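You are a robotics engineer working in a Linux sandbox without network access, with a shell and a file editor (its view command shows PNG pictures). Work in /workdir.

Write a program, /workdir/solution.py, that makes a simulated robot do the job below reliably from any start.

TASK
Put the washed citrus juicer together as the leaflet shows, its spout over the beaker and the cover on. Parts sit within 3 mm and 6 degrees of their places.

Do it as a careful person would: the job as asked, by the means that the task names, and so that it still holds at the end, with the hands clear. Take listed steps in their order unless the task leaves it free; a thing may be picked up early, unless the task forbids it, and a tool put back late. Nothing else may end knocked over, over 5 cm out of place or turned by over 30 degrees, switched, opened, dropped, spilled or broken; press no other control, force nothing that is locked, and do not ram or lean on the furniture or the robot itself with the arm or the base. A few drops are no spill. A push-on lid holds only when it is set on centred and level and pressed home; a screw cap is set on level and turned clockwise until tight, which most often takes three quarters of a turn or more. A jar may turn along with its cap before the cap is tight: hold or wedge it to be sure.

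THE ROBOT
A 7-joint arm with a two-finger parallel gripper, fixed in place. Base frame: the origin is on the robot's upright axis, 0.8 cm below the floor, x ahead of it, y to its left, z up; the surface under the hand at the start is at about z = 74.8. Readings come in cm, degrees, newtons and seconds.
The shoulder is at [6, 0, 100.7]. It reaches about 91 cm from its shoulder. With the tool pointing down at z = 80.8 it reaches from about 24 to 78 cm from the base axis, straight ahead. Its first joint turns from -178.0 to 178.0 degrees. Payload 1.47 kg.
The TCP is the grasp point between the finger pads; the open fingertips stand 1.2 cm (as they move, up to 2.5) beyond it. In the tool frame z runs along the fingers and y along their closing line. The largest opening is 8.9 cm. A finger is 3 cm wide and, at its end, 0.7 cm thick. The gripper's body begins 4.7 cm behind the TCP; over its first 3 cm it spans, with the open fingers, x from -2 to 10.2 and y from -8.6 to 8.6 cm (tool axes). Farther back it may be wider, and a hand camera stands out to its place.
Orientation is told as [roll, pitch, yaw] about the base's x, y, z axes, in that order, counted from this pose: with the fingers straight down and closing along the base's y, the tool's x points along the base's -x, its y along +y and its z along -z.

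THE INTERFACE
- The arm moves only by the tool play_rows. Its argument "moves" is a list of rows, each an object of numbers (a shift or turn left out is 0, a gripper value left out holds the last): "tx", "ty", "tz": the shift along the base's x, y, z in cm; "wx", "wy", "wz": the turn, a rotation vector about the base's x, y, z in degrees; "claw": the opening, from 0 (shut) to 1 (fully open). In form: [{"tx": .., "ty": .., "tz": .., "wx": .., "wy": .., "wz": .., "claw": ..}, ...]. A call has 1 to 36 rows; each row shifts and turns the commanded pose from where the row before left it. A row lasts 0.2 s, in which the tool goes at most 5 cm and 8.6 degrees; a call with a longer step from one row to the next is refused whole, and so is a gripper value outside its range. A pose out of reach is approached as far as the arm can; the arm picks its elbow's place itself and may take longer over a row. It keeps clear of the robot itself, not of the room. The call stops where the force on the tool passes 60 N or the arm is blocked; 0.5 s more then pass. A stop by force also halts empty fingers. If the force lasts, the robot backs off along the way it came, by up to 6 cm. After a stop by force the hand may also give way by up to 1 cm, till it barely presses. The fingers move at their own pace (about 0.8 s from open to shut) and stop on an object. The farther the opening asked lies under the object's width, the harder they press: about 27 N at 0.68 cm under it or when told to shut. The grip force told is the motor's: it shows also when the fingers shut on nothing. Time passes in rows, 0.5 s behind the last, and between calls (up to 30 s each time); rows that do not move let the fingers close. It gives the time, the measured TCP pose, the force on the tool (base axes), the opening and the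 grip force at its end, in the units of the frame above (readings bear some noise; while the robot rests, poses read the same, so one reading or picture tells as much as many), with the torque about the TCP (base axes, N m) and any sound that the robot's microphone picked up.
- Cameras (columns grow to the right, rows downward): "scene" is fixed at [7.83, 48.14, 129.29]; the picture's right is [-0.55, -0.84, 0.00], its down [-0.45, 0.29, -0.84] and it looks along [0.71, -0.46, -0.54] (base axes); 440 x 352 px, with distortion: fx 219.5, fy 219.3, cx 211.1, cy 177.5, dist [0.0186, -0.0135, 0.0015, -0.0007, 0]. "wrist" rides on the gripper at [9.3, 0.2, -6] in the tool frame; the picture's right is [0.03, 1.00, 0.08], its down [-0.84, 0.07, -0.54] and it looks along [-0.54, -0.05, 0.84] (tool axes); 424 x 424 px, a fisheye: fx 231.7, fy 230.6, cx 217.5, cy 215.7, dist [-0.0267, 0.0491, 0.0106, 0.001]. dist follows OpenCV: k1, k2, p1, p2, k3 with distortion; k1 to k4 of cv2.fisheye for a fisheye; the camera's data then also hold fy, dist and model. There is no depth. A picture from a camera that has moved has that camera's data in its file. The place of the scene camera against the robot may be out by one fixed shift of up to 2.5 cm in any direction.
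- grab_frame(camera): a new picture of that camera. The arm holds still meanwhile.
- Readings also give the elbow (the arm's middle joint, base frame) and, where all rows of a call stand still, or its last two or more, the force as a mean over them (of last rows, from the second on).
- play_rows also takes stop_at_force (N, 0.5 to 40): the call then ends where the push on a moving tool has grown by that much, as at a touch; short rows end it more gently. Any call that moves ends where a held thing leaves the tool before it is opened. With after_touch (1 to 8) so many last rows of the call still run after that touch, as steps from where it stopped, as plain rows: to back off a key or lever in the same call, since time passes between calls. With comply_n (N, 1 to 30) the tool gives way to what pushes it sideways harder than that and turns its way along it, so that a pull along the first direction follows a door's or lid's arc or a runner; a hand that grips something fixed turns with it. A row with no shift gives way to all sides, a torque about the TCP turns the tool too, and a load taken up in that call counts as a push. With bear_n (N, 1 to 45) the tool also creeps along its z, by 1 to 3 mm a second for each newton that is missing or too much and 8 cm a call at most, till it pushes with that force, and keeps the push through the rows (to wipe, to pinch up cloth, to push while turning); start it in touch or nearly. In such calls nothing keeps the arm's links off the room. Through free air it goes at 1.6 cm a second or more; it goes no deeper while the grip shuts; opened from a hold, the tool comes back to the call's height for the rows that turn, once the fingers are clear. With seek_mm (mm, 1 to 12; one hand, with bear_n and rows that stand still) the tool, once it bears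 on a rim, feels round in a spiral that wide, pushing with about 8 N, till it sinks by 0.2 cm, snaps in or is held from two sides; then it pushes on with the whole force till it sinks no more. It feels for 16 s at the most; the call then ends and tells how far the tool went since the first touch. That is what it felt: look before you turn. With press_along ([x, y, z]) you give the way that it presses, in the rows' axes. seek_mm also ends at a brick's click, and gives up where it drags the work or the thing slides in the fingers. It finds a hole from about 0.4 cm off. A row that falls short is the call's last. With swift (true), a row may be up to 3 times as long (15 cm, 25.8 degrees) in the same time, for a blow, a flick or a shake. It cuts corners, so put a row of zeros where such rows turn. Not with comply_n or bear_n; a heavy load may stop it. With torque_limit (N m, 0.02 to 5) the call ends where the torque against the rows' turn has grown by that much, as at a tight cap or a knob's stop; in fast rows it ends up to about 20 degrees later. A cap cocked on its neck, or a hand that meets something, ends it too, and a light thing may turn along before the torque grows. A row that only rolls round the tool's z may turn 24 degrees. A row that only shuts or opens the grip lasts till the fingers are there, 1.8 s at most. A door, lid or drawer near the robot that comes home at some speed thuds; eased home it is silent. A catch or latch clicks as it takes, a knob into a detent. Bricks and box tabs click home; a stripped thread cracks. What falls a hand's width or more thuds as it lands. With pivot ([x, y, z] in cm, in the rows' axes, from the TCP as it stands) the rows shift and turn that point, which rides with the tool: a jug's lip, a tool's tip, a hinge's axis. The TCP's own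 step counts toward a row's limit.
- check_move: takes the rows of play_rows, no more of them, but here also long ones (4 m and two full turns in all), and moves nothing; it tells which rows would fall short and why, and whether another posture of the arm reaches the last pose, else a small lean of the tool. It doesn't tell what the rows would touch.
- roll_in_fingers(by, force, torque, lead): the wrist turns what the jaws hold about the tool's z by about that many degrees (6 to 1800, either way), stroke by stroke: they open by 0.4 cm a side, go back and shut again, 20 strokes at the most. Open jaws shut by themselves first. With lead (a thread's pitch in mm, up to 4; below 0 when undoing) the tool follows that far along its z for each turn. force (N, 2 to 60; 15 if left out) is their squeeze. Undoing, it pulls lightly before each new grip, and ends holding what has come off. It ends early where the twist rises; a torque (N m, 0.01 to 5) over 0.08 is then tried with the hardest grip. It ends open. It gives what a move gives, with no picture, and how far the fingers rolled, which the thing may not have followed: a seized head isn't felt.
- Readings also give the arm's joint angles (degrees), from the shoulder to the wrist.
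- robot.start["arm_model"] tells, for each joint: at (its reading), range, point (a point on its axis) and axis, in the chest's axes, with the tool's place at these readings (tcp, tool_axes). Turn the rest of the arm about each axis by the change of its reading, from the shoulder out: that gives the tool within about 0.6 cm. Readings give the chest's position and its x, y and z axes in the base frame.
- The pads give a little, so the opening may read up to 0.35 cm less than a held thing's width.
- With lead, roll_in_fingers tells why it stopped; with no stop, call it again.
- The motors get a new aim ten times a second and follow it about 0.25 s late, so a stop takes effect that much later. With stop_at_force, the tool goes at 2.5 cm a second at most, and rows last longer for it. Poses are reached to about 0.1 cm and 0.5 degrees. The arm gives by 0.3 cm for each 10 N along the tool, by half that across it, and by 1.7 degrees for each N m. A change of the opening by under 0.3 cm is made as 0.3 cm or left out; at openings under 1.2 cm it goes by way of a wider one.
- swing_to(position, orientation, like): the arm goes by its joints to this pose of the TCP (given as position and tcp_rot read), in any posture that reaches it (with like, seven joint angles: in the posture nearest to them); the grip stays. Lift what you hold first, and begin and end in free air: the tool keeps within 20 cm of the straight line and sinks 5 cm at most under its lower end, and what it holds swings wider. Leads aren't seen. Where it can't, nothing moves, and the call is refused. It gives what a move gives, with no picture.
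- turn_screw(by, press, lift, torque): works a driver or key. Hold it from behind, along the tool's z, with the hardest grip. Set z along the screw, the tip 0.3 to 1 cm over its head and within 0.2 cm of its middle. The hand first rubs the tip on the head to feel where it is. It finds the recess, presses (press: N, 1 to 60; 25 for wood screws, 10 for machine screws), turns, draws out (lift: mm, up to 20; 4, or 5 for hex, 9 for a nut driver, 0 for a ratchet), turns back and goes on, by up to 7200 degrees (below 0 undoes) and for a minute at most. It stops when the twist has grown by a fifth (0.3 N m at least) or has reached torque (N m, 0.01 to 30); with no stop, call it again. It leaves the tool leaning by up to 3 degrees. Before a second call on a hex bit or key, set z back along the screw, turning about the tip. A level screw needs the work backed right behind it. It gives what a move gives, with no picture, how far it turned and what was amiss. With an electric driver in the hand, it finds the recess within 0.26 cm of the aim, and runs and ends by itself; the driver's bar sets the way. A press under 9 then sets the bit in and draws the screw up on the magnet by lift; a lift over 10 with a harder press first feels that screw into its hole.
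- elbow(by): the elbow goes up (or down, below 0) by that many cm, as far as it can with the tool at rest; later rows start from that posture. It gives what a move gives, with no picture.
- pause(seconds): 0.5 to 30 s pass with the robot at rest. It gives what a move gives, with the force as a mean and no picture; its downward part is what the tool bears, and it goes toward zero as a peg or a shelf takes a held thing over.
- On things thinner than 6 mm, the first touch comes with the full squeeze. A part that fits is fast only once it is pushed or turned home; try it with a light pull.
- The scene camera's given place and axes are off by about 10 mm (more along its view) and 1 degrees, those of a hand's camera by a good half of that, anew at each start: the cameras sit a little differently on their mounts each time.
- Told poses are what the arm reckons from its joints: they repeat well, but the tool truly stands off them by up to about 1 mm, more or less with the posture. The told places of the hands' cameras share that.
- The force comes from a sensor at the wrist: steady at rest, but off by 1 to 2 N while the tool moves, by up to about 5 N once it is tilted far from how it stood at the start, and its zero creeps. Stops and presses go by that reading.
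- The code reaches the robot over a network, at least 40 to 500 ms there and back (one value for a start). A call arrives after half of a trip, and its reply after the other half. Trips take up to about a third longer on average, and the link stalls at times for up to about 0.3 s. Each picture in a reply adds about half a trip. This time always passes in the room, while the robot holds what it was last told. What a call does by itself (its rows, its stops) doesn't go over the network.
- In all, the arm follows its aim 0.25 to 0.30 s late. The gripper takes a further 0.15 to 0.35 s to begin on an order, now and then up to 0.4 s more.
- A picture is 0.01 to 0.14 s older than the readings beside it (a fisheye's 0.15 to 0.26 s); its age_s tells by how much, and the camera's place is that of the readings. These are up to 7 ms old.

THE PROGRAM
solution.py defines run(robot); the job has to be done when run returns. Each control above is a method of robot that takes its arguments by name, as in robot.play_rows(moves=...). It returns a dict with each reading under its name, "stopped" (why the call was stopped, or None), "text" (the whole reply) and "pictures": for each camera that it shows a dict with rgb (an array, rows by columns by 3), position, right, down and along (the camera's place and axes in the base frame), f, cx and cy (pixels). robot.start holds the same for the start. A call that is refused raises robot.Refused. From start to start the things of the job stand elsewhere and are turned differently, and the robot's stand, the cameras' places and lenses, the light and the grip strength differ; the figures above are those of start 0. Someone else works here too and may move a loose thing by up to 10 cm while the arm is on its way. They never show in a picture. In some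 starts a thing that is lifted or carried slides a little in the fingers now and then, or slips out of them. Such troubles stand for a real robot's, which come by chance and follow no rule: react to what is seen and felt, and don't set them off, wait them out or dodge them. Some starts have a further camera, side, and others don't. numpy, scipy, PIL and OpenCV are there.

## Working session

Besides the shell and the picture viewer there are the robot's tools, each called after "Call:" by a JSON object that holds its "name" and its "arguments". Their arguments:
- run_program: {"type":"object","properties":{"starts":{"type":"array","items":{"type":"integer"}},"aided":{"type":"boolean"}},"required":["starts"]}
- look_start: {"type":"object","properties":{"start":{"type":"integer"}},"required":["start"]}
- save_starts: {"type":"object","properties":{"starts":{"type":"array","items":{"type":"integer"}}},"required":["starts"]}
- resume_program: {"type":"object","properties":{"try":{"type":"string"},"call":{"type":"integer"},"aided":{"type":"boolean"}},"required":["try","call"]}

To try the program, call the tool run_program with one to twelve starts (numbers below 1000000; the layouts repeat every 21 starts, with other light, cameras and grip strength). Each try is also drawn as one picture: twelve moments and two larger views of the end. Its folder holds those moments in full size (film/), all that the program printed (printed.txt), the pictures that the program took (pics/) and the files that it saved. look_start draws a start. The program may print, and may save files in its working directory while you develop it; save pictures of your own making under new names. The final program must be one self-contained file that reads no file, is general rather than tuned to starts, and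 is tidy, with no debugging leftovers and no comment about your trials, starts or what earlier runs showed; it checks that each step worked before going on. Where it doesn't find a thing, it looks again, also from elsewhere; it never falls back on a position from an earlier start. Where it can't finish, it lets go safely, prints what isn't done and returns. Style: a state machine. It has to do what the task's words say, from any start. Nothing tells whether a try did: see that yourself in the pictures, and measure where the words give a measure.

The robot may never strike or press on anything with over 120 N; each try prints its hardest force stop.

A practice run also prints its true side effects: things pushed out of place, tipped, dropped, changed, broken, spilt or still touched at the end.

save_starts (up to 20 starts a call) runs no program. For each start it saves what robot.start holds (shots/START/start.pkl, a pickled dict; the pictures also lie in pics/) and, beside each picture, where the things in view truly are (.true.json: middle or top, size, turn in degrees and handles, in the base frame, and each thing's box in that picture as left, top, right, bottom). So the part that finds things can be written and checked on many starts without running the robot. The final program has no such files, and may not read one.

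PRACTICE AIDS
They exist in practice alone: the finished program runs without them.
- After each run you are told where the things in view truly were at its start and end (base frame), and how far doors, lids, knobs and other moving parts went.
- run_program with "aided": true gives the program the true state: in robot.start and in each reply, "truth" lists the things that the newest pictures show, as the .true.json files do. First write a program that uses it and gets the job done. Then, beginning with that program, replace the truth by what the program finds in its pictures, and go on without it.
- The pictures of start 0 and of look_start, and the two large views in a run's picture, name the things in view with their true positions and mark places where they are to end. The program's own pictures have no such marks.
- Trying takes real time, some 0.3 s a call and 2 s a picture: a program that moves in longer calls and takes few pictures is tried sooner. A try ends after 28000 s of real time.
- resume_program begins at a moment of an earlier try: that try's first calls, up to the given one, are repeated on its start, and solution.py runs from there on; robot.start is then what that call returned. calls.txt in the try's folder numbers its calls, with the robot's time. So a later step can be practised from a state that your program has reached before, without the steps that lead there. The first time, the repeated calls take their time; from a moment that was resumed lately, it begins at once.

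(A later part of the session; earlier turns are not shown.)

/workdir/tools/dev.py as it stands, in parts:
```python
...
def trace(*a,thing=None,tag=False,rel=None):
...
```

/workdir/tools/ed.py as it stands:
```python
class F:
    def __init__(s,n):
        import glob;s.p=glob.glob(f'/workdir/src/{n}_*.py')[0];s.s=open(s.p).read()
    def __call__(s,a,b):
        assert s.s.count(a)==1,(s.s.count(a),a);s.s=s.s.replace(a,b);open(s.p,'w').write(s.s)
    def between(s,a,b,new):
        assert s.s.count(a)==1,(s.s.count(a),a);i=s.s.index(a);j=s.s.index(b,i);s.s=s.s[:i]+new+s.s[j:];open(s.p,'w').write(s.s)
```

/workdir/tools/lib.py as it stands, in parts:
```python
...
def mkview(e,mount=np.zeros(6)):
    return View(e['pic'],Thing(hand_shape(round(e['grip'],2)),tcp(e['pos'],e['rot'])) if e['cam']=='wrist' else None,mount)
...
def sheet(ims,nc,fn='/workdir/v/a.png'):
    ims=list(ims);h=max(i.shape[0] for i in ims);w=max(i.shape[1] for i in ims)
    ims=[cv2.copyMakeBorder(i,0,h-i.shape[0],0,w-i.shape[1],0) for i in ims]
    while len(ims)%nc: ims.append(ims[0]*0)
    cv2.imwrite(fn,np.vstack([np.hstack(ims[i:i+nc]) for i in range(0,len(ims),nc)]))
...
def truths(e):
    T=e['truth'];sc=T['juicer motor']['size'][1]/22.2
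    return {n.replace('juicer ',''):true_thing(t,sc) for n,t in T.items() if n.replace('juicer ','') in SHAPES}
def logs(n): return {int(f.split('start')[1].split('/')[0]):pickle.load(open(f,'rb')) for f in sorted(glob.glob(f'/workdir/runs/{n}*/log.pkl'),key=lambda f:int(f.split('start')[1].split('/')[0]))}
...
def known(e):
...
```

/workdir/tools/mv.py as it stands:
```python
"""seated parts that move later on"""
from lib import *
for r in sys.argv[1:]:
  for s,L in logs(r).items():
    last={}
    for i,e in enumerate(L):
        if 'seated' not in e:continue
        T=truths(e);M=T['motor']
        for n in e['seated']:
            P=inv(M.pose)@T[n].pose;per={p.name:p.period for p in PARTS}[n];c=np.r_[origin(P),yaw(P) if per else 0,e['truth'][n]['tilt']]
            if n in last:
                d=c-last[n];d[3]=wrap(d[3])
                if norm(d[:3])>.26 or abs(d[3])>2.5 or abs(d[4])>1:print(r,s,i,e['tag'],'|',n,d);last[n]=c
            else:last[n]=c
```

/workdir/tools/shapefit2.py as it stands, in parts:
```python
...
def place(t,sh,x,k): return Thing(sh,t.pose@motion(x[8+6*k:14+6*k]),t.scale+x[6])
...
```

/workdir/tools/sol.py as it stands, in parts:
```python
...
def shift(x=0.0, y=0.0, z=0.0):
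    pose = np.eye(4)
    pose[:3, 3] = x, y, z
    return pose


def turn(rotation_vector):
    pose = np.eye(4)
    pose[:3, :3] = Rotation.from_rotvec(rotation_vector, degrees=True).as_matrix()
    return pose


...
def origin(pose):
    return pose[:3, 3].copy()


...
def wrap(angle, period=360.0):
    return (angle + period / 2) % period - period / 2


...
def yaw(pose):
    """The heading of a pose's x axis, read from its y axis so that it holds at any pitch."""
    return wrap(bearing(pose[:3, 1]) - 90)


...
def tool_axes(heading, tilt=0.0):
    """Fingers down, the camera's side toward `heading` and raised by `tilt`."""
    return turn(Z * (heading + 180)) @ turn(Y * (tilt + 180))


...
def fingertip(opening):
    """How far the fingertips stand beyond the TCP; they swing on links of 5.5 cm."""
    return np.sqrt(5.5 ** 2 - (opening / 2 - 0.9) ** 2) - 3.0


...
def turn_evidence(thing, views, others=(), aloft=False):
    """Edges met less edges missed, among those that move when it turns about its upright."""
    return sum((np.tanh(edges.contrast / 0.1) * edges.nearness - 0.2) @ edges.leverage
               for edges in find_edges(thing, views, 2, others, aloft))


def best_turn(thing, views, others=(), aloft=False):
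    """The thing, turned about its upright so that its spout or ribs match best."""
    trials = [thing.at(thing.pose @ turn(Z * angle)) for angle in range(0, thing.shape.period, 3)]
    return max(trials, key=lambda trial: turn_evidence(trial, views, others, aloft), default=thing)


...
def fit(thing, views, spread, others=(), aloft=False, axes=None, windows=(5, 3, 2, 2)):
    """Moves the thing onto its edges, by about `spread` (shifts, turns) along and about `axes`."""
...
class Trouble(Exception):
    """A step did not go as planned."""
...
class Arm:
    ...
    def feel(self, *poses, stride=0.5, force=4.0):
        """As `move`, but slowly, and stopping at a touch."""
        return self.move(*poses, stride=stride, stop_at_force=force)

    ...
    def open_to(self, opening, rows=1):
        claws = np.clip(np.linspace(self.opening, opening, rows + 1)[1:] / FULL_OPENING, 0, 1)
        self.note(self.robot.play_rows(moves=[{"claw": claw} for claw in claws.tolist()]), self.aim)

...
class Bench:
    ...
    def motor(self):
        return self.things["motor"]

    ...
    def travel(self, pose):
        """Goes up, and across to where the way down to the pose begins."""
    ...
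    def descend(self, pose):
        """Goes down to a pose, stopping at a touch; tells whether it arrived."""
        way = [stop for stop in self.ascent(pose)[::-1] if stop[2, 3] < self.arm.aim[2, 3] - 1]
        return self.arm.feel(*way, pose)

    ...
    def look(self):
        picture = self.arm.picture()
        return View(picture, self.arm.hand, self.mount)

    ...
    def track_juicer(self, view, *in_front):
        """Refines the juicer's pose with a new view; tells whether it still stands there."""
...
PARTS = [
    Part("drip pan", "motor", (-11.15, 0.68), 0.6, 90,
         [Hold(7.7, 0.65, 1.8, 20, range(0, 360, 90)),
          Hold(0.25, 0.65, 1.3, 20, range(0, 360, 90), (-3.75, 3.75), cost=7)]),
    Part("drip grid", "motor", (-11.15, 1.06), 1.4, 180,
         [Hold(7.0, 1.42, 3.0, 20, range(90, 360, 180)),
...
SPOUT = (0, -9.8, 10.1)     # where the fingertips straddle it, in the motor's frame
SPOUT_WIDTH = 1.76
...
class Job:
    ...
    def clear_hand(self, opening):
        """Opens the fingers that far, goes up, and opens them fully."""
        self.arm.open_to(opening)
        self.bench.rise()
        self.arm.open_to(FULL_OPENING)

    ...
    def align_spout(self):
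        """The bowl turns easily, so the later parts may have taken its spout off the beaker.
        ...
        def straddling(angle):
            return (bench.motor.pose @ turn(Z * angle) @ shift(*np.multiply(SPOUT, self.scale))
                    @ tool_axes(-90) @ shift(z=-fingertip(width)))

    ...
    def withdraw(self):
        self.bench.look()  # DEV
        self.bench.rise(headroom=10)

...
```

Call:
{"name": "run_program", "arguments": {"starts": [112,113,126,128,129,131,132,140], "aided": true}}

```text
start 112: the program ran to its end; ended at 614 s after 339 calls; force stops 0; side effects: none; picture: runs/034_start112/film.png
truly, at the start (base frame, cm): juicer motor middle [49.0, -15.9, 80.2], turned 29.0 degrees; drip pan middle [54.1, 17.5, 75.9], turned 175.0 degrees; drip grid middle [52.9, 7.0, 76.4], turned 67.0 degrees; juice beaker middle [59.7, -44.6, 78.0], turned -142.0 degrees; drive shaft middle [46.0, -42.5, 78.4], turned -160.0 degrees; juice bowl middle [66.5, 17.2, 77.5], turned -11.0 degrees; pulp strainer middle [49.0, -56.5, 76.0], turned -37.0 degrees; small reamer middle [52.4, -43.4, 76.8], turned 57.0 degrees; large reamer middle [61.8, 5.2, 77.5], turned 52.0 degrees; dust cover middle [64.2, -56.3, 79.0], turned 108.0 degrees
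truly, at the end (base frame, cm): juicer motor middle [48.7, -16.0, 80.2], turned 26.0 degrees; drip pan middle [51.7, -22.0, 76.3], turned 116.0 degrees; drip grid middle [51.7, -22.0, 77.1], turned 26.0 degrees; juice beaker middle [51.7, -22.0, 79.7], turned -145.0 degrees; juice bowl middle [47.5, -13.8, 86.9], turned 27.0 degrees; pulp strainer middle [46.6, -12.1, 86.8], turned -40.0 degrees; large reamer middle [46.8, -12.1, 91.7], turned -64.0 degrees; dust cover middle [46.6, -12.2, 92.5], turned 135.0 degrees
The juicer is put together.

start 113: the program ran to its end; ended at 739 s after 372 calls; force stops 0; side effects: none; picture: runs/034_start113/film.png
truly, at the start (base frame, cm): juicer motor middle [56.4, 46.4, 80.3], turned 126.0 degrees; drip pan middle [37.3, 52.8, 75.7], turned 22.0 degrees; drip grid middle [30.8, 60.4, 76.2], turned 31.0 degrees; juice beaker middle [46.4, 55.5, 77.9], turned -67.0 degrees; drive shaft middle [61.0, 16.7, 78.4], turned -56.0 degrees; juice bowl middle [40.3, 68.9, 77.4], turned -94.0 degrees; pulp strainer middle [75.6, 9.5, 75.8], turned 135.0 degrees; small reamer middle [66.5, 20.7, 76.6], turned 7.0 degrees; large reamer middle [69.2, 26.3, 77.4], turned -51.0 degrees; dust cover middle [82.0, 22.9, 79.0], turned -131.0 degrees
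truly, at the end (base frame, cm): juicer motor middle [53.1, 43.6, 80.3], turned 126.0 degrees; drip pan middle [58.9, 48.0, 76.1], turned 36.0 degrees; drip grid middle [59.0, 48.0, 77.0], turned 126.0 degrees; juice beaker middle [59.0, 48.0, 79.8], turned -91.0 degrees; juice bowl middle [51.0, 42.0, 87.4], turned 127.0 degrees; pulp strainer middle [49.3, 40.8, 87.3], turned 149.0 degrees; large reamer middle [49.3, 40.9, 92.5], turned 36.0 degrees; dust cover middle [49.4, 40.9, 93.4], turned -94.0 degrees; parts tray middle [38.9, 62.8, 75.1], turned -46.0 degrees
The juicer is put together.

start 126: the program ran to its end; ended at 684 s after 351 calls; force stops 0; side effects: none; picture: runs/034_start126/film.png
truly, at the start (base frame, cm): juicer motor middle [47.5, 5.2, 80.4], turned -77.0 degrees; drip pan middle [52.6, 46.3, 76.0], turned -17.0 degrees; drip grid middle [50.5, 33.9, 76.5], turned -163.0 degrees; juice beaker middle [70.9, -13.4, 78.1], turned -11.0 degrees; drive shaft middle [55.8, -14.0, 78.6], turned 106.0 degrees; juice bowl middle [71.1, -26.3, 77.6], turned 171.0 degrees; pulp strainer middle [57.8, -26.8, 76.1], turned 172.0 degrees; small reamer middle [60.0, -15.5, 76.9], turned 142.0 degrees; large reamer middle [60.0, 27.5, 77.6], turned 30.0 degrees; dust cover middle [65.8, 40.3, 79.2], turned -61.0 degrees
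truly, at the end (base frame, cm): juicer motor middle [47.8, 5.2, 80.4], turned -77.0 degrees; drip pan middle [41.2, 3.7, 76.4], turned -77.0 degrees; drip grid middle [41.2, 3.8, 77.3], turned -77.0 degrees; juice beaker middle [41.1, 3.8, 79.9], turned 122.0 degrees; juice bowl middle [50.2, 5.9, 87.1], turned -77.0 degrees; pulp strainer middle [52.1, 6.3, 87.0], turned -144.0 degrees; large reamer middle [52.1, 6.2, 92.0], turned 146.0 degrees; dust cover middle [52.1, 6.3, 92.8], turned -77.0 degrees
The juicer is put together.

start 128: the program ran to its end; ended at 802 s after 415 calls; force stops 0; side effects: none; picture: runs/034_start128/film.png
truly, at the start (base frame, cm): juicer motor middle [63.1, -7.8, 80.4], turned 76.0 degrees; drip pan middle [57.9, 28.0, 75.8], turned 118.0 degrees; drip grid middle [56.4, 14.6, 76.3], turned 32.0 degrees; juice beaker middle [63.2, -31.6, 78.0], turned 125.0 degrees; drive shaft middle [50.6, -30.7, 78.4], turned -61.0 degrees; juice bowl middle [65.4, -44.7, 77.5], turned 60.0 degrees; pulp strainer middle [50.2, -46.3, 75.8], turned -172.0 degrees; small reamer middle [55.4, -32.7, 76.7], turned 127.0 degrees; large reamer middle [65.3, 14.9, 77.5], turned -58.0 degrees; dust cover middle [71.8, 24.5, 79.1], turned -137.0 degrees
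truly, at the end (base frame, cm): juicer motor middle [63.1, -7.8, 80.4], turned 76.0 degrees; drip pan middle [70.1, -9.6, 76.2], turned 166.0 degrees; drip grid middle [70.1, -9.7, 77.1], turned 76.0 degrees; juice beaker middle [70.1, -9.6, 79.8], turned -36.0 degrees; juice bowl middle [60.7, -7.0, 87.4], turned 75.0 degrees; pulp strainer middle [58.7, -6.5, 87.3], turned -154.0 degrees; large reamer middle [58.7, -6.6, 92.5], turned 30.0 degrees; dust cover middle [58.7, -6.5, 93.4], turned -63.0 degrees; teal t-shirt middle [92.7, 5.7, 78.9], its own corners (two of the hem, then the upper outer ends) [[83.2, 5.9, 75.0], [94.0, 7.5, 74.7], [83.3, -6.2, 75.7], [86.5, 12.5, 74.6]], the middle of its top edge [103.4, 1.3, 74.9], 12% lying open; citrus juicer leaflet middle [88.2, -37.1, 87.8], turned -96.0 degrees
take: the drip pan is not where it was
take: the large reamer is not where it was
take: the large reamer is not where it was
The juicer is put together.

start 129: the program ran to its end; ended at 742 s after 398 calls; force stops 0; side effects: none; picture: runs/034_start129/film.png
truly, at the start (base frame, cm): juicer motor middle [43.7, -1.6, 80.9], turned -59.0 degrees; drip pan middle [50.7, 21.1, 76.3], turned 131.0 degrees; drip grid middle [52.5, 32.0, 76.8], turned -91.0 degrees; juice beaker middle [67.4, -26.4, 78.5], turned -90.0 degrees; drive shaft middle [54.4, -23.7, 78.9], turned -34.0 degrees; juice bowl middle [66.7, 29.3, 77.9], turned -167.0 degrees; pulp strainer middle [56.5, -37.9, 76.3], turned -135.0 degrees; small reamer middle [59.8, -26.0, 77.2], turned 46.0 degrees; large reamer middle [62.2, 17.2, 77.9], turned 11.0 degrees; dust cover middle [70.8, -37.5, 79.6], turned 95.0 degrees; parts tray middle [60.9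, 26.9, 75.7], turned -96.0 degrees
truly, at the end (base frame, cm): juicer motor middle [43.7, -1.6, 80.9], turned -59.0 degrees; drip pan middle [37.6, -5.4, 76.6], turned 32.0 degrees; drip grid middle [37.6, -5.4, 77.5], turned 122.0 degrees; juice beaker middle [37.7, -5.4, 80.3], turned -33.0 degrees; juice bowl middle [45.8, -0.2, 87.9], turned -58.0 degrees; pulp strainer middle [47.5, 0.9, 87.9], turned -137.0 degrees; large reamer middle [47.5, 0.8, 93.1], turned -62.0 degrees; dust cover middle [47.6, 0.8, 93.9], turned 126.0 degrees
inspect: the juice bowl does not sit in its place
approach: things are not as they seemed
The juicer is put together.

start 131: the program ran to its end; ended at 603 s after 343 calls; force stops 0; side effects: none; picture: runs/034_start131/film.png
truly, at the start (base frame, cm): juicer motor middle [52.7, 5.7, 79.0], turned 174.0 degrees; drip pan middle [54.7, 43.1, 74.7], turned -21.0 degrees; drip grid middle [54.7, 30.5, 75.1], turned 166.0 degrees; juice beaker middle [62.8, 28.9, 76.7], turned 128.0 degrees; drive shaft middle [51.8, -13.6, 77.2], turned -85.0 degrees; juice bowl middle [72.4, -26.8, 76.3], turned 32.0 degrees; pulp strainer middle [55.4, -30.4, 74.7], turned -176.0 degrees; small reamer middle [58.8, -16.8, 75.5], turned -27.0 degrees; large reamer middle [69.6, -15.3, 76.3], turned 168.0 degrees; dust cover middle [67.9, 41.8, 77.8], turned 159.0 degrees; parts tray middle [64.5, -23.2, 74.1], turned -89.0 degrees
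truly, at the end (base frame, cm): juicer motor middle [52.7, 5.7, 79.0], turned 174.0 degrees; drip pan middle [53.4, 12.5, 75.0], turned -96.0 degrees; drip grid middle [53.5, 12.6, 75.9], turned 174.0 degrees; juice beaker middle [53.5, 12.6, 78.5], turned 152.0 degrees; juice bowl middle [52.6, 3.2, 85.7], turned 175.0 degrees; pulp strainer middle [52.4, 1.3, 85.6], turned -154.0 degrees; large reamer middle [52.4, 1.4, 90.6], turned -96.0 degrees; dust cover middle [52.4, 1.2, 91.4], turned 120.0 degrees; parts tray middle [62.7, 38.2, 74.1], turned -95.0 degrees
The juicer is put together.

start 132: the program ran to its end; ended at 690 s after 342 calls; force stops 0; side effects: none; picture: runs/034_start132/film.png
truly, at the start (base frame, cm): juicer motor middle [54.9, 1.4, 80.0], turned 45.0 degrees; drip pan middle [58.6, 26.6, 75.6], turned -117.0 degrees; drip grid middle [60.3, 38.1, 76.1], turned 64.0 degrees; juice beaker middle [67.7, 24.4, 77.7], turned -37.0 degrees; drive shaft middle [52.1, -21.9, 78.2], turned 27.0 degrees; juice bowl middle [74.2, 36.4, 77.2], turned 108.0 degrees; pulp strainer middle [53.5, -33.8, 75.6], turned -64.0 degrees; small reamer middle [60.1, -19.2, 76.5], turned -166.0 degrees; large reamer middle [66.0, -20.1, 77.2], turned 95.0 degrees; dust cover middle [67.8, -34.0, 78.8], turned -31.0 degrees
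truly, at the end (base frame, cm): juicer motor middle [54.9, 1.4, 80.0], turned 45.0 degrees; drip pan middle [59.9, -3.5, 75.9], turned -135.0 degrees; drip grid middle [59.8, -3.5, 76.8], turned 45.0 degrees; juice beaker middle [59.9, -3.4, 79.5], turned -83.0 degrees; juice bowl middle [53.0, 3.2, 87.0], turned 46.0 degrees; pulp strainer middle [51.6, 4.6, 86.8], turned -44.0 degrees; large reamer middle [51.7, 4.7, 92.0], turned -1.0 degrees; dust cover middle [51.5, 4.5, 92.8], turned -79.0 degrees; parts tray middle [61.0, -28.1, 75.0], turned -93.0 degrees
The juicer is put together.

start 140: the program ran to its end; ended at 612 s after 360 calls; force stops 0; side effects: none; picture: runs/034_start140/film.png
truly, at the start (base frame, cm): juicer motor middle [63.9, 0.8, 80.1], turned 128.0 degrees; drip pan middle [56.5, 26.7, 75.5], turned 177.0 degrees; drip grid middle [52.7, 38.2, 76.0], turned 153.0 degrees; juice beaker middle [65.2, 23.9, 77.7], turned -68.0 degrees; drive shaft middle [57.1, -25.5, 78.2], turned -94.0 degrees; juice bowl middle [68.9, 36.7, 77.2], turned -167.0 degrees; pulp strainer middle [62.6, -39.4, 75.5], turned -170.0 degrees; small reamer middle [63.3, -26.6, 76.4], turned -4.0 degrees; large reamer middle [73.1, -24.2, 77.2], turned -8.0 degrees; dust cover middle [76.8, -38.0, 78.8], turned -8.0 degrees; parts tray middle [69.5, -32.5, 74.9], turned -84.0 degrees
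truly, at the end (base frame, cm): juicer motor middle [63.9, 0.8, 80.1], turned 128.0 degrees; drip pan middle [69.5, 5.3, 75.9], turned -142.0 degrees; drip grid middle [69.5, 5.3, 76.8], turned 128.0 degrees; juice beaker middle [69.5, 5.3, 79.6], turned -60.0 degrees; juice bowl middle [61.9, -0.9, 87.2], turned 130.0 degrees; pulp strainer middle [60.3, -2.2, 87.1], turned 175.0 degrees; large reamer middle [60.2, -1.9, 92.3], turned 37.0 degrees; dust cover middle [60.4, -2.1, 93.2], turned 30.0 degrees; teal t-shirt middle [93.1, 20.5, 78.6], its own corners (two of the hem, then the upper outer ends) [[83.7, 18.8, 74.7], [93.9, 22.5, 74.4], [86.1, 7.0, 75.4], [85.7, 25.9, 74.3]], the middle of its top edge [104.4, 18.1, 74.6], 12% lying open
take: the drip pan is not where it was
The juicer is put together.
```

```bash
cd /workdir/tools && export OMP_NUM_THREADS=1 && python ev.py 034; python mv.py 034; grep -h "^spout" ../runs/034_*/trace.txt | tr '\n' ' '; cat tf.sh tp.sh tr.sh
```

```text
034_start112 beaker 0.11/0.00; small reamer [-0.09  0.12 -0.04] yaw -3 views 1 | seeks ['pan'] calls 339
      twist 10.9 [  9.8 -12. ]
034_start113 beaker 0.16/0.00 | seeks ['pan', 'grid', 'shaft'] calls 372
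      STATE draw_motor drip pan
      twist 7.0 [ 5.2 -6.7  6.2 -7.8]
034_start126 beaker 0.14/0.09 | seeks ['pan', 'pan', 'grid'] calls 351
      twist 12.3 [21.6 -3. ]
034_start128 beaker 0.09/0.09 | seeks ['pan', 'grid'] calls 415
      TROUBLE take the drip pan is not where it was
      twist 12.0 [  8.4 -15.5]
      TROUBLE take the large reamer is not where it was
      TROUBLE take the large reamer is not where it was
034_start129 beaker 0.19/0.09; large reamer [-0.09 -0.04 -0.02] yaw -3 views 1 | seeks ['pan', 'grid'] calls 398
      twist 11.4 [13.8 -9. ]
      TROUBLE inspect the juice bowl does not sit in its place
      TROUBLE approach things are not as they seemed
034_start131 beaker 0.15/0.00 | seeks ['pan', 'grid'] calls 343
      twist 12.3 [ 13.4 -11.2]
034_start132 beaker 0.17/0.14 | seeks ['shaft'] calls 342
      twist 7.0 [ 9.2 -2.5  9.7 -4.2]
034_start140 beaker 0.10/0.00 | seeks ['grid'] calls 360
      TROUBLE take the drip pan is not where it was
      twist 10.9 [ 10.7 -11.2]
034 112 89 330 align_spout  | juice bowl [ 0.07  0.1   0.   10.    0.  ]
034 112 90 338 withdraw  | juice bowl [ -0.21   0.07   0.   -10.     0.  ]
034 113 95 362 align_spout  | juice bowl [-0.    0.02  0.   12.    0.  ]
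034 113 96 371 withdraw  | juice bowl [ -0.2   0.1   0.  -11.    0. ]
034 113 96 371 withdraw  | pulp strainer [-0.24  0.18  0.    0.    0.  ]
034 126 92 342 align_spout  | juice bowl [ 0.05 -0.02  0.   11.    0.  ]
034 126 93 350 withdraw  | juice bowl [ -0.27   0.07   0.   -10.     0.  ]
034 128 111 406 align_spout  | juice bowl [ 0.19 -0.11  0.   10.    0.  ]
034 128 112 414 withdraw  | juice bowl [  0.1    0.06   0.   -12.     0.  ]
034 129 85 308 fit_in small reamer | drive shaft [0. 0. 0. 0. 2.]
034 129 86 313 inspect small reamer | drive shaft [ 0.  0.  0.  0. -2.]
034 129 106 389 align_spout  | juice bowl [ 0.25 -0.12  0.    8.    0.  ]
034 129 106 389 align_spout  | dust cover [0.27 0.07 0.   0.   0.  ]
034 129 107 397 withdraw  | juice bowl [-0.27  0.03  0.   -9.    0.  ]
034 131 90 334 align_spout  | juice bowl [ 0.13  0.02  0.   11.    0.  ]
034 131 91 342 withdraw  | juice bowl [ -0.28   0.07   0.   -10.     0.  ]
034 132 89 333 align_spout  | juice bowl [ 0.01  0.11  0.   12.    0.  ]
034 132 90 341 withdraw  | juice bowl [ -0.22   0.04   0.   -10.     0.  ]
034 140 95 351 align_spout  | juice bowl [ 0.11 -0.05  0.   11.    0.  ]
034 140 96 359 withdraw  | juice bowl [ -0.31   0.18   0.   -10.     0.  ]
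034 140 96 359 withdraw  | pulp strainer [-0.24  0.18  0.    0.    0.  ]
034 140 96 359 withdraw  | dust cover [-0.3   0.11  0.    0.    0.  ]
spout -0.06 spout -0.06 spout -0.08 spout -0.05 spout -0.08 spout -0.08 spout -0.01 spout -0.05 spout -0.05 spout -0.05 spout -0.07 spout -0.07 spout -0.04 spout -0.04 spout -0.05 spout -0.02 # tf.sh RUN_start from to : full trace
grep -v "^         off\|^search" /workdir/runs/$1/trace.txt | sed -n "/${2:-.}/,/${3:-NEVER}/p" | sed 's/ q \[[^]]*\]//; s/; the commanded.*//; s/ tool \[[^]]*\]//; s/^ *#/#/; s/stopped in //' | cut -c1-${4:-150} | tr '\n' '~' | sed 's/#[0-9]* pic \([0-9]*\)~/[\1] /g' | tr '~' '\n'
# tp.sh RUN_start from to : trace with picture numbers
grep -v "^         off\|^search" /workdir/runs/$1/trace.txt | grep -v "^      #[0-9]* [ps][lw].*\] *$" | sed -n "/${2:-.}/,/${3:-NEVER}/p" | sed 's/ q \[[^]]*\]//; s/; the commanded.*//' | cut -c1-165 | tr '\n' '~' | sed 's/ *#[0-9]* pic \([0-9]*\)~/[\1] /g' | tr '~' '\n'
# tr.sh RUN : brief traces
for d in /workdir/runs/$1*; do echo "== $d"; grep -v "^      \|^search\|^STATE" $d/trace.txt | grep -E "${2:-.}" | cut -c1-${3:-170}; done
```

```bash
cd /workdir/tools && export OMP_NUM_THREADS=1 && sh tr.sh 034 "^gap drip" 190 | sed 's/ tool \[[^]]*\]//; s/gap drip //; s/.workdir.runs.//'; python ev.py 030 | grep -o "seeks.*" | tr '\n' ' '
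cat > end.py <<'E'
"""end.py RUN: last true pose of each part against the motor / against its base"""
from lib import *
for r in sys.argv[1:]:
  for s,L in logs(r).items():
    e=L[-1];T=truths(e);M=T['motor'];o=[];D={'motor':np.zeros(3)}
    for p in PARTS:
        P=inv(M.pose)@T[p.name].pose;D[p.name]=d=origin(P)-np.r_[0,p.seat]*M.scale
        o.append('%s %.2f/%.2f%s'%(p.name.split()[1][:4],norm(d),norm(d-D[p.base]),' %d°'%round(wrap(yaw(P),p.period)) if p.period else ''))
    print(s,' | '.join(o))
E
python end.py 034
```

```text
== 034_start112
pan 0.54 [0. 0. 0.] False | err [-0.01  0.04 -0.05] yaw -0.5 tilt 0/0 | TRUE rel [ -0.11 -11.16   1.31] yaw 0.0
pan 0.04 [0. 0. 0.] True | err [ 0.03 -0.07  0.03] yaw 1.3 tilt 0/0 | TRUE rel [  0.07 -11.07   0.71] yaw 0.0
grid 0.03 [0. 0. 0.] False | err [-0.04 -0.02  0.01] yaw 0.3 tilt 0/0 | TRUE rel [  0.07 -11.07   1.11] yaw 0.0
== 034_start113
pan 0.6 [0. 0. 0.] False | err [0.06 0.04 0.08] yaw -0.6 tilt 0/2 | TRUE rel [  0.05 -11.02   1.23] yaw 1.0
pan 0.05 [0. 0. 0.] True | err [ 0.05  0.06 -0.01] yaw -1.3 tilt 1/0 | TRUE rel [  0.07 -11.15   0.76] yaw 1.0
grid 1.46 [0. 0. 0.] False | err [0.   0.08 0.04] yaw 0.4 tilt 0/0 | TRUE rel [ -0.03 -10.96   2.47] yaw 0.0
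grid 0.08 [0. 0. 0.] True | err [0.   0.05 0.05] yaw -0.0 tilt 0/0 | TRUE rel [  0.09 -11.28   1.14] yaw 0.0
== 034_start126
pan 0.67 [0. 0. 0.] False | err [-0.14 -0.08  0.13] yaw -0.8 tilt 0/0 | TRUE rel [ -0.12 -11.05   1.3 ] yaw 1.0
pan 0.58 [0. 0. 0.] True | err [-0.14 -0.11  0.5 ] yaw -0.4 tilt 2/4 | TRUE rel [  0.02 -10.87   0.8 ] yaw 1.0
pan 0.64 [0.   0.25 0.  ] False | err [-0.14 -0.06  0.11] yaw -0.4 tilt 0/0 | TRUE rel [ -0.44 -11.08   1.3 ] yaw 0.0
pan 0.1 [0.   0.25 0.  ] True | err [-0.05 -0.16 -0.  ] yaw 0.4 tilt 2/0 | TRUE rel [  0.05 -11.19   0.8 ] yaw -1.0
grid 1.4 [0. 0. 0.] False | err [-0.12  0.02  0.04] yaw -0.2 tilt 0/0 | TRUE rel [ -0.1  -10.95   2.5 ] yaw 0.0
grid 0.05 [0. 0. 0.] True | err [-0.17 -0.    0.1 ] yaw -0.2 tilt 0/0 | TRUE rel [ -0.12 -11.05   1.1 ] yaw 0.0
== 034_start128
pan 0.45 [0. 0. 0.] False | err [-0.07 -0.01 -0.08] yaw -0.5 tilt 0/1 | TRUE rel [ -0.1  -11.03   1.24] yaw 0.0
pan -0.08 [0. 0. 0.] True | err [-0.03 -0.05 -0.12] yaw -0.4 tilt 1/0 | TRUE rel [  0.07 -11.29   0.77] yaw 0.0
grid 1.45 [0. 0. 0.] False | err [ 0.08 -0.05  0.01] yaw 0.4 tilt 0/0 | TRUE rel [ -0.   -11.01   2.49] yaw -1.0
grid 0.03 [0. 0. 0.] True | err [ 0.09 -0.03  0.  ] yaw -0.2 tilt 0/0 | TRUE rel [ -0.14 -11.24   1.15] yaw 0.0
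== 034_start129
pan 0.74 [0. 0. 0.] False | err [-0.09 -0.11  0.13] yaw -0.3 tilt 0/0 | TRUE rel [  0.11 -11.12   1.23] yaw 1.0
pan 0.14 [0. 0. 0.] True | err [-0.06 -0.02  0.13] yaw 0.1 tilt 0/0 | TRUE rel [  0.19 -11.17   0.66] yaw 0.0
grid 1.44 [0. 0. 0.] False | err [-0.14 -0.03  0.02] yaw -0.3 tilt 0/0 | TRUE rel [  0.08 -10.99   2.37] yaw 1.0
grid 0.03 [0. 0. 0.] True | err [-0.04 -0.08  0.02] yaw -0.2 tilt 0/0 | TRUE rel [  0.11 -11.12   1.04] yaw 1.0
== 034_start131
pan 0.71 [0. 0. 0.] False | err [-0.02  0.1   0.03] yaw 0.7 tilt 0/1 | TRUE rel [ -0.01 -10.97   1.31] yaw 0.0
pan 0.14 [0. 0. 0.] True | err [-0.    0.1   0.03] yaw 0.7 tilt 1/1 | TRUE rel [  0.01 -11.17   0.7 ] yaw 0.0
grid 1.34 [0. 0. 0.] False | err [-0.03  0.11 -0.07] yaw 0.3 tilt 0/0 | TRUE rel [  0.   -11.07   2.41] yaw 0.0
grid 0.04 [0. 0. 0.] True | err [-0.02  0.1  -0.08] yaw 0.3 tilt 0/0 | TRUE rel [ -0.07 -11.28   1.1 ] yaw 0.0
== 034_start132
pan 0.13 [0. 0. 0.] False | err [ 0.07  0.07 -0.08] yaw -0.2 tilt 0/0 | TRUE rel [  0.   -11.05   0.88] yaw 0.0
grid 0.13 [0. 0. 0.] False | err [-0.01  0.04 -0.09] yaw -0.1 tilt 0/0 | TRUE rel [  0.   -11.05   1.27] yaw 0.0
== 034_start140
pan 0.12 [0. 0. 0.] False | err [0.12 0.11 0.1 ] yaw 0.1 tilt 0/0 | TRUE rel [  0.09 -11.11   0.76] yaw 0.0
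grid 1.48 [0. 0. 0.] False | err [0.11 0.04 0.06] yaw 0.2 tilt 0/0 | TRUE rel [  0.02 -11.06   2.47] yaw 0.0
grid 0.07 [0. 0. 0.] True | err [0.08 0.06 0.05] yaw 0.2 tilt 0/0 | TRUE rel [  0.09 -11.11   1.14] yaw 0.0
seeks ['pan', 'grid'] calls 322 seeks ['pan', 'grid'] calls 322 seeks [] calls 315 seeks [] calls 316 seeks ['pan', 'grid'] calls 323 seeks ['pan', 'grid'] calls 357 seeks ['pan', 'grid'] calls 351 seeks ['pan', 'grid', 'cover'] calls 382 112 pan 0.11/0.11 0° | grid 0.12/0.12 0° | beak 0.11/0.01 | shaf 0.15/0.15 0° | bowl 0.21/0.21 1° | stra 0.24/0.04 | ream 0.15/0.08 -3° | ream 0.08/0.11 0° | cove 0.24/0.11
113 pan 0.18/0.18 0° | grid 0.19/0.19 0° | beak 0.20/0.02 | shaf 0.14/0.14 0° | bowl 0.16/0.16 1° | stra 0.19/0.09 | ream 0.06/0.10 1° | ream 0.16/0.11 0° | cove 0.09/0.14
126 pan 0.15/0.15 0° | grid 0.16/0.16 0° | beak 0.19/0.13 | shaf 0.13/0.13 0° | bowl 0.19/0.19 0° | stra 0.18/0.04 | ream 0.12/0.02 1° | ream 0.13/0.04 -2° | cove 0.18/0.04
128 pan 0.12/0.12 0° | grid 0.20/0.20 0° | beak 0.15/0.11 | shaf 0.04/0.04 -1° | bowl 0.23/0.23 -1° | stra 0.22/0.07 | ream 0.08/0.06 -2° | ream 0.12/0.12 -1° | cove 0.24/0.13
129 pan 0.12/0.12 1° | grid 0.12/0.12 1° | beak 0.21/0.10 | shaf 0.11/0.11 0° | bowl 0.15/0.15 1° | stra 0.19/0.04 | ream 0.13/0.09 0° | ream 0.11/0.04 -3° | cove 0.07/0.11
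131 pan 0.03/0.03 0° | grid 0.15/0.15 0° | beak 0.15/0.02 | shaf 0.06/0.06 1° | bowl 0.23/0.23 1° | stra 0.21/0.03 | ream 0.06/0.00 0° | ream 0.17/0.12 0° | cove 0.28/0.10
132 pan 0.13/0.13 0° | grid 0.11/0.11 0° | beak 0.19/0.15 | shaf 0.11/0.11 0° | bowl 0.20/0.20 1° | stra 0.20/0.07 | ream 0.11/0.05 0° | ream 0.20/0.12 -1° | cove 0.28/0.14
140 pan 0.13/0.13 0° | grid 0.13/0.13 0° | beak 0.15/0.02 | shaf 0.03/0.03 0° | bowl 0.21/0.21 2° | stra 0.21/0.06 | ream 0.04/0.01 1° | ream 0.16/0.15 -1° | cove 0.15/0.14
```

```bash
cd /workdir/tools && export OMP_NUM_THREADS=1 && python - <<'E'
from lib import *
ims=[]
for s,L in logs('034').items():
    o=[]
    for k,e in enumerate(L[-4:]):
        T=truths(e);M=T['motor']
        P=inv(M.pose)@T['juice bowl'].pose;C=inv(M.pose)@T['dust cover'].pose
        x='b%s %d c%s'%(origin(P)[:2],round(yaw(P)),origin(C)[:2])
        if k in (0,2):
            v=mkview(e,e['mount']);K=known(e);oth=[t for n,t in K.items() if n!='juice bowl']
            b=best_turn(K['juice bowl'],[v],oth,True);b2=fit(b,[v],[0,0,0,0,0,3],oth,True,windows=(3,2,2))
            x+=' est %.1f e%d'%(yaw(inv(K['motor'].pose)@b2.pose),turn_evidence(b2,[v],oth,True))
        if k!=2:o.append(x)
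        else:o.append(x.split(']')[1][:4]+x.split(']')[-1])
    print(s,' | '.join(o))
    if s in (112,126,131):ims+=[np.asarray(L[i]['pic']['rgb'])[:,:,::-1] for i in (-4,-3)]
sheet(ims[::2]+ims[1::2],3)
D={}
for r in ('030','033','034'):
  for s,L in logs(r).items():
    e=L[-4 if r=='034' else -1];T=truths(e);M=T['motor'];K=known(e)
    for p in PARTS:
        D.setdefault(p.name,[]).append(np.r_[origin(inv(M.pose)@T[p.name].pose)/M.scale,origin(inv(K['motor'].pose)@T[p.name].pose)/K['motor'].scale])
    D.setdefault('motor',[]).append(np.r_[origin(inv(M.pose)@K['motor'].pose),K['motor'].scale/M.scale*100,yaw(inv(M.pose)@K['motor'].pose)])
for n,d in D.items():print(n,np.mean(d,0),np.std(d,0))
E
```

```text
112 b[0.03 0.06] 1 c[-0.04 -0.01] est 0.2 e38 | b[0.07 0.06] 0 c[-0.09 -0.1 ] |  11  est 11.4 e35 | b[-0.15  0.14] 1 c[-0.22  0.07]
113 b[ 0.18 -0.05] 0 c[ 0.15 -0.07] est 0.1 e42 | b[0.1  0.01] 0 c[ 0.15 -0.07] |  12  est 11.4 e35 | b[-0.1   0.13] 1 c[-0.01  0.05]
126 b[-0.11  0.12] -1 c[-0.1   0.14] est -1.6 e33 | b[-0.04  0.09] 0 c[-0.1   0.14] |  10  est 11.1 e34 | b[-0.14  0.12] 0 c[-0.1   0.14]
128 b[0.16 0.03] 1 c[0.2  0.09] est 1.7 e34 | b[0.1  0.01] 0 c[0.2  0.09] |  11  est 12.4 e33 | b[0.23 0.03] -1 c[0.2  0.09]
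129 b[-0.17 -0.07] 0 c[-0.1  -0.04] est -1.4 e30 | b[-0.21 -0.07] 1 c[-0.1  -0.04] |  10  est 11.0 e32 | b[-0.15  0.01] 1 c[-0.05  0.05]
131 b[-0.14 -0.07] 0 c[-0.15  0.03] est 0.1 e35 | b[-0.04 -0.06] 0 c[-0.15  0.03] |  11  est 12.6 e33 | b[-0.2   0.13] 1 c[-0.17  0.23]
132 b[0.03 0.1 ] -1 c[-0.07  0.04] est -0.9 e32 | b[0.  0.1] 0 c[-0.07  0.04] |  11  est 11.6 e34 | b[-0.11  0.17] 1 c[-0.21  0.18]
140 b[ 0.09 -0.07] 1 c[ 0.17 -0.09] est 0.7 e39 | b[ 0.13 -0.07] 0 c[ 0.17 -0.09] |  12  est 12.2 e35 | b[-0.18  0.11] 2 c[-0.13  0.01]
drip pan [  0.01 -11.16   0.75   0.05 -11.21   0.71] [0.06 0.06 0.04 0.12 0.08 0.05]
drip grid [  0.   -11.15   1.12   0.04 -11.2    1.08] [0.1  0.09 0.04 0.15 0.09 0.05]
juice beaker [ -0.   -11.17   2.15   0.04 -11.22   2.12] [0.09 0.09 0.04 0.13 0.09 0.04]
drive shaft [-0.01  0.02  9.88  0.01  0.02  9.87] [0.05 0.05 0.02 0.08 0.06 0.05]
juice bowl [ 0.    0.    9.88  0.02 -0.    9.87] [0.1  0.1  0.02 0.07 0.08 0.05]
pulp strainer [ 0.01 -0.01 11.3   0.02 -0.02 11.3 ] [0.11 0.09 0.03 0.09 0.07 0.06]
small reamer [-0.    0.02 14.77  0.02  0.02 14.79] [0.07 0.05 0.04 0.08 0.06 0.06]
large reamer [ 0.02  0.03 14.75  0.03  0.02 14.76] [0.1  0.05 0.04 0.08 0.04 0.05]
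dust cover [-0.01  0.   14.02  0.01 -0.   14.04] [0.1  0.09 0.04 0.06 0.07 0.06]
motor [-0.02  0.01  0.05 99.6  -0.12] [0.11 0.05 0.05 0.2  0.71]
```

View /workdir/v/a.png

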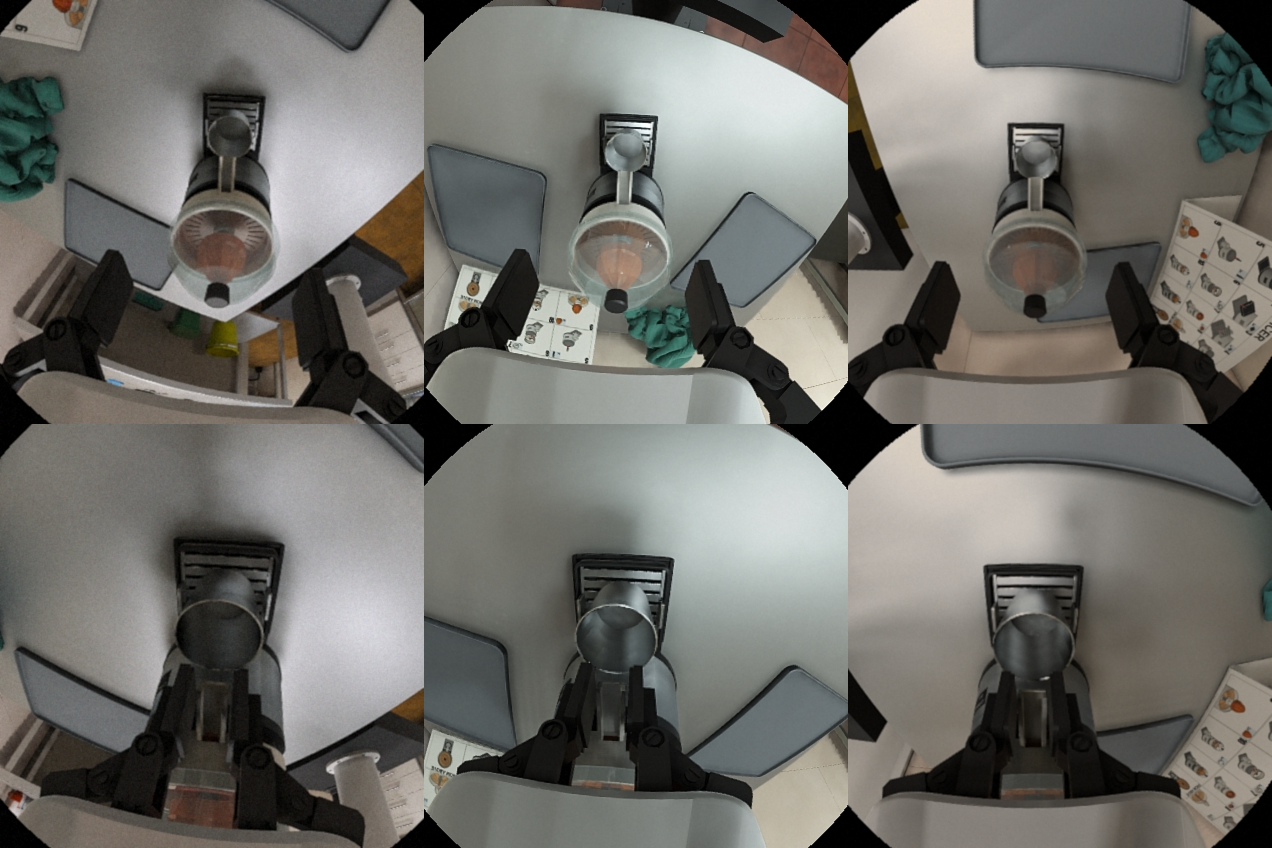

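```bash
cd /workdir/tools && export OMP_NUM_THREADS=1 && python - <<'E'
from ed import F
f=F('f')
f.between("    def align_spout(self):","    def withdraw(self):",'''    def straddling(self, angle=0.0):
        """The tool's pose with the fingers about the spout, if that is turned by this angle."""
        return (self.bench.motor.pose @ turn(Z * angle) @ shift(*np.multiply(SPOUT, self.scale))
                @ tool_axes(-90) @ shift(z=-fingertip(SPOUT_WIDTH)))

    def check_spout(self):
        """The bowl turns easily, so the later parts may have taken its spout off the beaker."""
        bench = self.bench
        bench.travel(self.straddling())
        views, others = [bench.look()], bench.others("juice bowl")
        if not bench.track_juicer(views[0]):
            raise Trouble("the juicer is not where it was")
        bowl = best_turn(bench.things["juice bowl"], views, others, aloft=True)
        bowl = fit(bowl, views, [0, 0, 0, 0, 0, 3], others, aloft=True, windows=(3, 2, 2))
        bench.things["juice bowl"] = bowl
        self.spout_angle = yaw(inv(bench.motor.pose) @ bowl.pose)
        trace("spout", round(self.spout_angle, 1), round(turn_evidence(bowl, views, others, True)), thing=("juice bowl", bowl), rel=PARTS[4])  # DEV
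        return self.withdraw if abs(self.spout_angle) < SPOUT_PLAY or self.troubles > 3 else self.turn_spout

    def turn_spout(self):
        """Shuts the fingers lightly on the spout and takes it round to its place."""
        arm, bench = self.arm, self.bench
        self.troubles += 1
        width = SPOUT_WIDTH * self.scale
        self.opening = width + 2
        bench.travel(self.straddling(self.spout_angle))
        if not bench.descend(self.straddling(self.spout_angle)):
            raise Trouble("the hand met something at the spout")
        arm.open_to(width - 0.3, rows=15)
        if not arm.squeezing or abs(arm.opening - width) > 0.3:
            raise Trouble("the fingers did not close on the spout")
        if not arm.feel(*map(self.straddling, np.linspace(self.spout_angle, 0, 8)), force=6):
            raise Trouble("the spout does not turn into line")
        self.clear_hand(self.opening)
        return self.check_spout

''')
f.s=f.s.replace("self.align_spout","self.check_spout").replace("-11.15","-11.23")
f("and at last align_spout > withdraw.","and at last check_spout > (turn_spout) > withdraw.")
f("SPOUT_WIDTH = 1.76","SPOUT_WIDTH = 1.72\nSPOUT_PLAY = 3.2            # by how many degrees it may seem off its place")
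f("        self.spout_in_line = False\n","        self.spout_angle = np.inf           # off its place, once the cover is on\n")
f("elif not self.spout_in_line:","elif abs(self.spout_angle) >= SPOUT_PLAY:")
E
sh tp.sh 034_start128 "STATE take drip pan" "STATE carry" | grep -v "^ *#" | head -14; echo; sh tp.sh 034_start128 "STATE approach large" "STATE carry" | grep -v "^ *#"; echo;  sh tp.sh 034_start140 "STATE approach drip pan" "STATE carry" | grep -v "^ *#" | head -14; echo; sh tp.sh 034_start129 "STATE fit_in juice bowl" "STATE find_part pulp" | grep -v "^ *#"
```

```text
STATE take drip pan
[12] track drip pan 0.62 [0.03 0.02 0.  ] | err [ 0.   -0.18  0.04] tool [0.16 0.08] yaw 0.4 tilt 0/0
[13] track drip pan 0.39 [-0.01 -0.02  0.  ] | err [-0.01 -0.2   0.04] tool [0.18 0.1 ] yaw 0.2 tilt 0/0
TROUBLE take the drip pan is not where it was
STATE recover drip pan
[14] STATE find_part drip pan
[15] [16] [17] STATE approach drip pan
plan drip pan 13.3 tilt 0 width 8.0 8.9
[18] track drip pan 0.82 [-0.03 -0.06  0.  ] | err [-0.04 -0.16  0.04] tool [0.12 0.11] yaw 0.4 tilt 0/0
STATE take drip pan
[19] track drip pan 0.68 [ 0.04 -0.02  0.  ] | err [-0.   -0.18  0.04] tool [0.16 0.09] yaw 0.5 tilt 0/0
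[20] track drip pan 0.41 [-0.01 -0.01  0.  ] | err [-0.01 -0.19  0.04] tool [0.16 0.1 ] yaw 0.2 tilt 0/0
width drip pan 0.09
STATE carry drip pan

STATE approach large reamer
plan large reamer 6.8 tilt 0 width 5.6 7.6
[78] track large reamer 0.77 [ 0.02 -0.08  0.  ] | err [-0.14 -0.15  0.04] tool [0.17 0.11] yaw -0.9 tilt 0/0
STATE take large reamer
[79] track large reamer 0.77 [ 0.03 -0.07  0.  ] | err [-0.11 -0.22  0.04] tool [0.24 0.06] yaw -0.1 tilt 0/0
[80] track large reamer 0.45 [0.03 0.03 0.  ] | err [-0.08 -0.19  0.04] tool [0.2  0.04] yaw -0.0 tilt 0/0
TROUBLE take the large reamer is not where it was
STATE recover large reamer
[81] STATE find_part large reamer
[82] [83] [84] STATE approach large reamer
plan large reamer 6.8 tilt 0 width 5.6 7.6
[85] track large reamer 0.77 [ 0.04 -0.09  0.  ] | err [-0.12 -0.11  0.04] tool [0.13 0.1 ] yaw 0.2 tilt 0/0
STATE take large reamer
[86] track large reamer 0.77 [ 0.02 -0.1   0.  ] | err [-0.1  -0.21  0.04] tool [0.23 0.06] yaw 0.4 tilt 0/0
[87] track large reamer 0.44 [-0.    0.01  0.  ] | err [-0.11 -0.19  0.04] tool [0.21 0.06] yaw 0.4 tilt 0/0
TROUBLE take the large reamer is not where it was
STATE recover large reamer
[88] STATE find_part large reamer
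[89] [90] [91] STATE approach large reamer
plan large reamer 6.8 tilt 0 width 5.6 7.6
[92] track large reamer 0.73 [ 0.02 -0.07  0.  ] | err [-0.13 -0.13  0.04] tool [0.17 0.07] yaw 7.4 tilt 0/0
STATE take large reamer
[93] track large reamer 0.74 [-0.03 -0.04  0.  ] | err [-0.16 -0.17  0.04] tool [0.22 0.08] yaw 1.9 tilt 0/0
[94] track large reamer 0.47 [-0.01 -0.03  0.  ] | err [-0.17 -0.19  0.04] tool [0.25 0.08] yaw 1.5 tilt 0/0
width large reamer 0.05
STATE carry large reamer

STATE approach drip pan
plan drip pan 12.9 tilt 0 width 8.1 8.9
[11] track drip pan 0.75 [-0.11 -0.01  0.  ] | err [-0.06 -0.02  0.04] tool [ 0.06 -0.02] yaw -0.5 tilt 0/0
STATE take drip pan
[12] track drip pan 0.22 [ 0.24 -0.13  0.  ] | err [0.18 2.85 0.04] tool [-0.01  2.85] yaw 0.1 tilt 0/0
TROUBLE take the drip pan is not where it was
STATE recover drip pan
[13] STATE find_part drip pan
[14] [15] [16] STATE approach drip pan
plan drip pan 13.5 tilt 0 width 0.3 2.3
[17] track drip pan 0.87 [ 0.02 -0.01  0.  ] | err [ 0.04 -0.06  0.04] tool [0.04 0.06] yaw 0.3 tilt 0/0
STATE take drip pan
[18] track drip pan 0.72 [0.09 0.02 0.  ] | err [ 0.13 -0.05  0.04] tool [0.13 0.04] yaw 0.3 tilt 0/0
[19] track drip pan 0.62 [0.02 0.02 0.  ] | err [ 0.15 -0.03  0.04] tool [0.15 0.02] yaw 0.2 tilt 0/0

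STATE fit_in juice bowl
[51] load [0.78 0.78 0.77] [-0.01 -0.01  0.  ] | err [ 0.06 -0.03  0.06] tool [-0.02 -0.06] yaw -1.3 tilt 0/1
juicer 0.73 [0.03 0.   0.  ] | err [ 0.01  0.03 -0.02] tool [-0.03  0.01] yaw 0.4 tilt 0/0
[52] load [0.74 0.75 0.75] [-0.01  0.04  0.  ] | err [ 0.02 -0.03  0.03] tool [ 0.01 -0.03] yaw -1.3 tilt 0/0
gap juice bowl 0.02 [0. 0. 0.] False | err [ 0.02 -0.03  0.03] tool [ 0.01 -0.03] yaw -1.3 tilt 0/0 | TRUE rel [-0.1  -0.04  9.77] yaw 2.0
STATE square_up juice bowl
STATE let_go juice bowl
STATE inspect juice bowl
[53] juicer 0.72 [ 0.06 -0.03  0.  ] | err [ 0.05 -0.   -0.02] tool [-0.03 -0.04] yaw 0.4 tilt 0/0
[54] placed juice bowl 2 0.55 [ 0.03 -0.03] 11.5 5 | err [ 0.1   0.   -0.08] tool [ 0.05 -0.01] yaw 10.0 tilt 0/0 | TRUE rel [-0.02 -0.09  9.87] yaw 2.0
[55] placed juice bowl 3 0.51 [ 0.02 -0.04] 11.4 6 | err [ 0.09  0.   -0.08] tool [0.01 0.08] yaw 9.8 tilt 0/0 | TRUE rel [-0.02 -0.09  9.87] yaw 2.0
[56] placed juice bowl 4 0.5 [ 0.02 -0.05] 11.4 7 | err [ 0.08  0.   -0.08] tool [ 0.   -0.08] yaw 9.9 tilt 0/0 | TRUE rel [-0.02 -0.09  9.87] yaw 2.0
TROUBLE inspect the juice bowl does not sit in its place
STATE recover juice bowl
[57] STATE find_part juice bowl
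STATE approach juice bowl
[58] track juice bowl 0.53 [-0.02 -0.03  0.  ] | err [ 0.06 -0.02 -0.08] tool [0.02 0.02] yaw 9.7 tilt 0/0
plan juice bowl 3.3 tilt 0 width 0.5 2.5
[59] track juice bowl 0.75 [-0.05 -0.01  0.  ] | err [ 0.   -0.03 -0.08] tool [0.03 0.01] yaw -0.4 tilt 0/0
TROUBLE approach things are not as they seemed
STATE recover juice bowl
[60] STATE find_part juice bowl
STATE approach juice bowl
[61] track juice bowl 0.62 [ 0.03 -0.    0.  ] | err [ 0.04 -0.03 -0.08] tool [-0.    0.03] yaw -0.4 tilt 0/0
plan juice bowl 3.3 tilt 0 width 0.5 2.5
[62] track juice bowl 0.78 [-0.02  0.05  0.  ] | err [ 0.02  0.02 -0.08] tool [-0.01 -0.02] yaw -0.2 tilt 0/0
STATE take juice bowl
[63] track juice bowl 0.81 [-0.02  0.01  0.  ] | err [ 0.    0.02 -0.08] tool [-0.02 -0.01] yaw -0.1 tilt 0/0
[64] track juice bowl 0.73 [-0.04 -0.02  0.  ] | err [-0.04  0.01 -0.08] tool [-0.02  0.04] yaw -0.1 tilt 0/0
width juice bowl -0.02
STATE carry juice bowl
[65] load [0.74 0.75 0.75] [-0.08  0.08  0.  ] | err [-0.04 -0.03 -0.04] tool [0.01 0.05] yaw -1.1 tilt 0/0
[66] load [0.75 0.76 0.77] [ 0.02 -0.01  0.  ] | err [-0.03 -0.02  0.03] tool [0.01 0.03] yaw -1.3 tilt 0/0
juicer 0.71 [-0.06  0.05  0.  ] | err [-0.04  0.06 -0.02] tool [-0.07  0.02] yaw 0.7 tilt 0/0
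STATE fit_in juice bowl
[67] load [0.7  0.72 0.72] [-0.06 -0.07  0.  ] | err [-0.08 -0.08  0.  ] tool [0.05 0.1 ] yaw -1.3 tilt 0/0
juicer 0.72 [-0.03  0.01  0.  ] | err [-0.04  0.04 -0.02] tool [-0.05  0.03] yaw 0.5 tilt 0/0
[68] load [0.74 0.75 0.75] [0.04 0.03 0.  ] | err [-0.07 -0.09 -0.07] tool [0.07 0.09] yaw -1.3 tilt 0/0
gap juice bowl 0.02 [0. 0. 0.] False | err [-0.07 -0.09 -0.07] tool [0.07 0.09] yaw -1.3 tilt 0/0 | TRUE rel [-0.08  0.17  9.87] yaw 2.0
STATE square_up juice bowl
STATE let_go juice bowl
STATE inspect juice bowl
[69] juicer 0.71 [0.01 0.03 0.  ] | err [-0.02  0.07 -0.02] tool [-0.07 -0.  ] yaw 0.6 tilt 0/0
[70] placed juice bowl 2 0.68 [-0.03  0.11] 0.6 48 | err [ 0.05 -0.03 -0.08] tool [0.01 0.03] yaw -0.8 tilt 0/0 | TRUE rel [-0.13  0.09  9.87] yaw 2.0
STATE find_part pulp strainer
```

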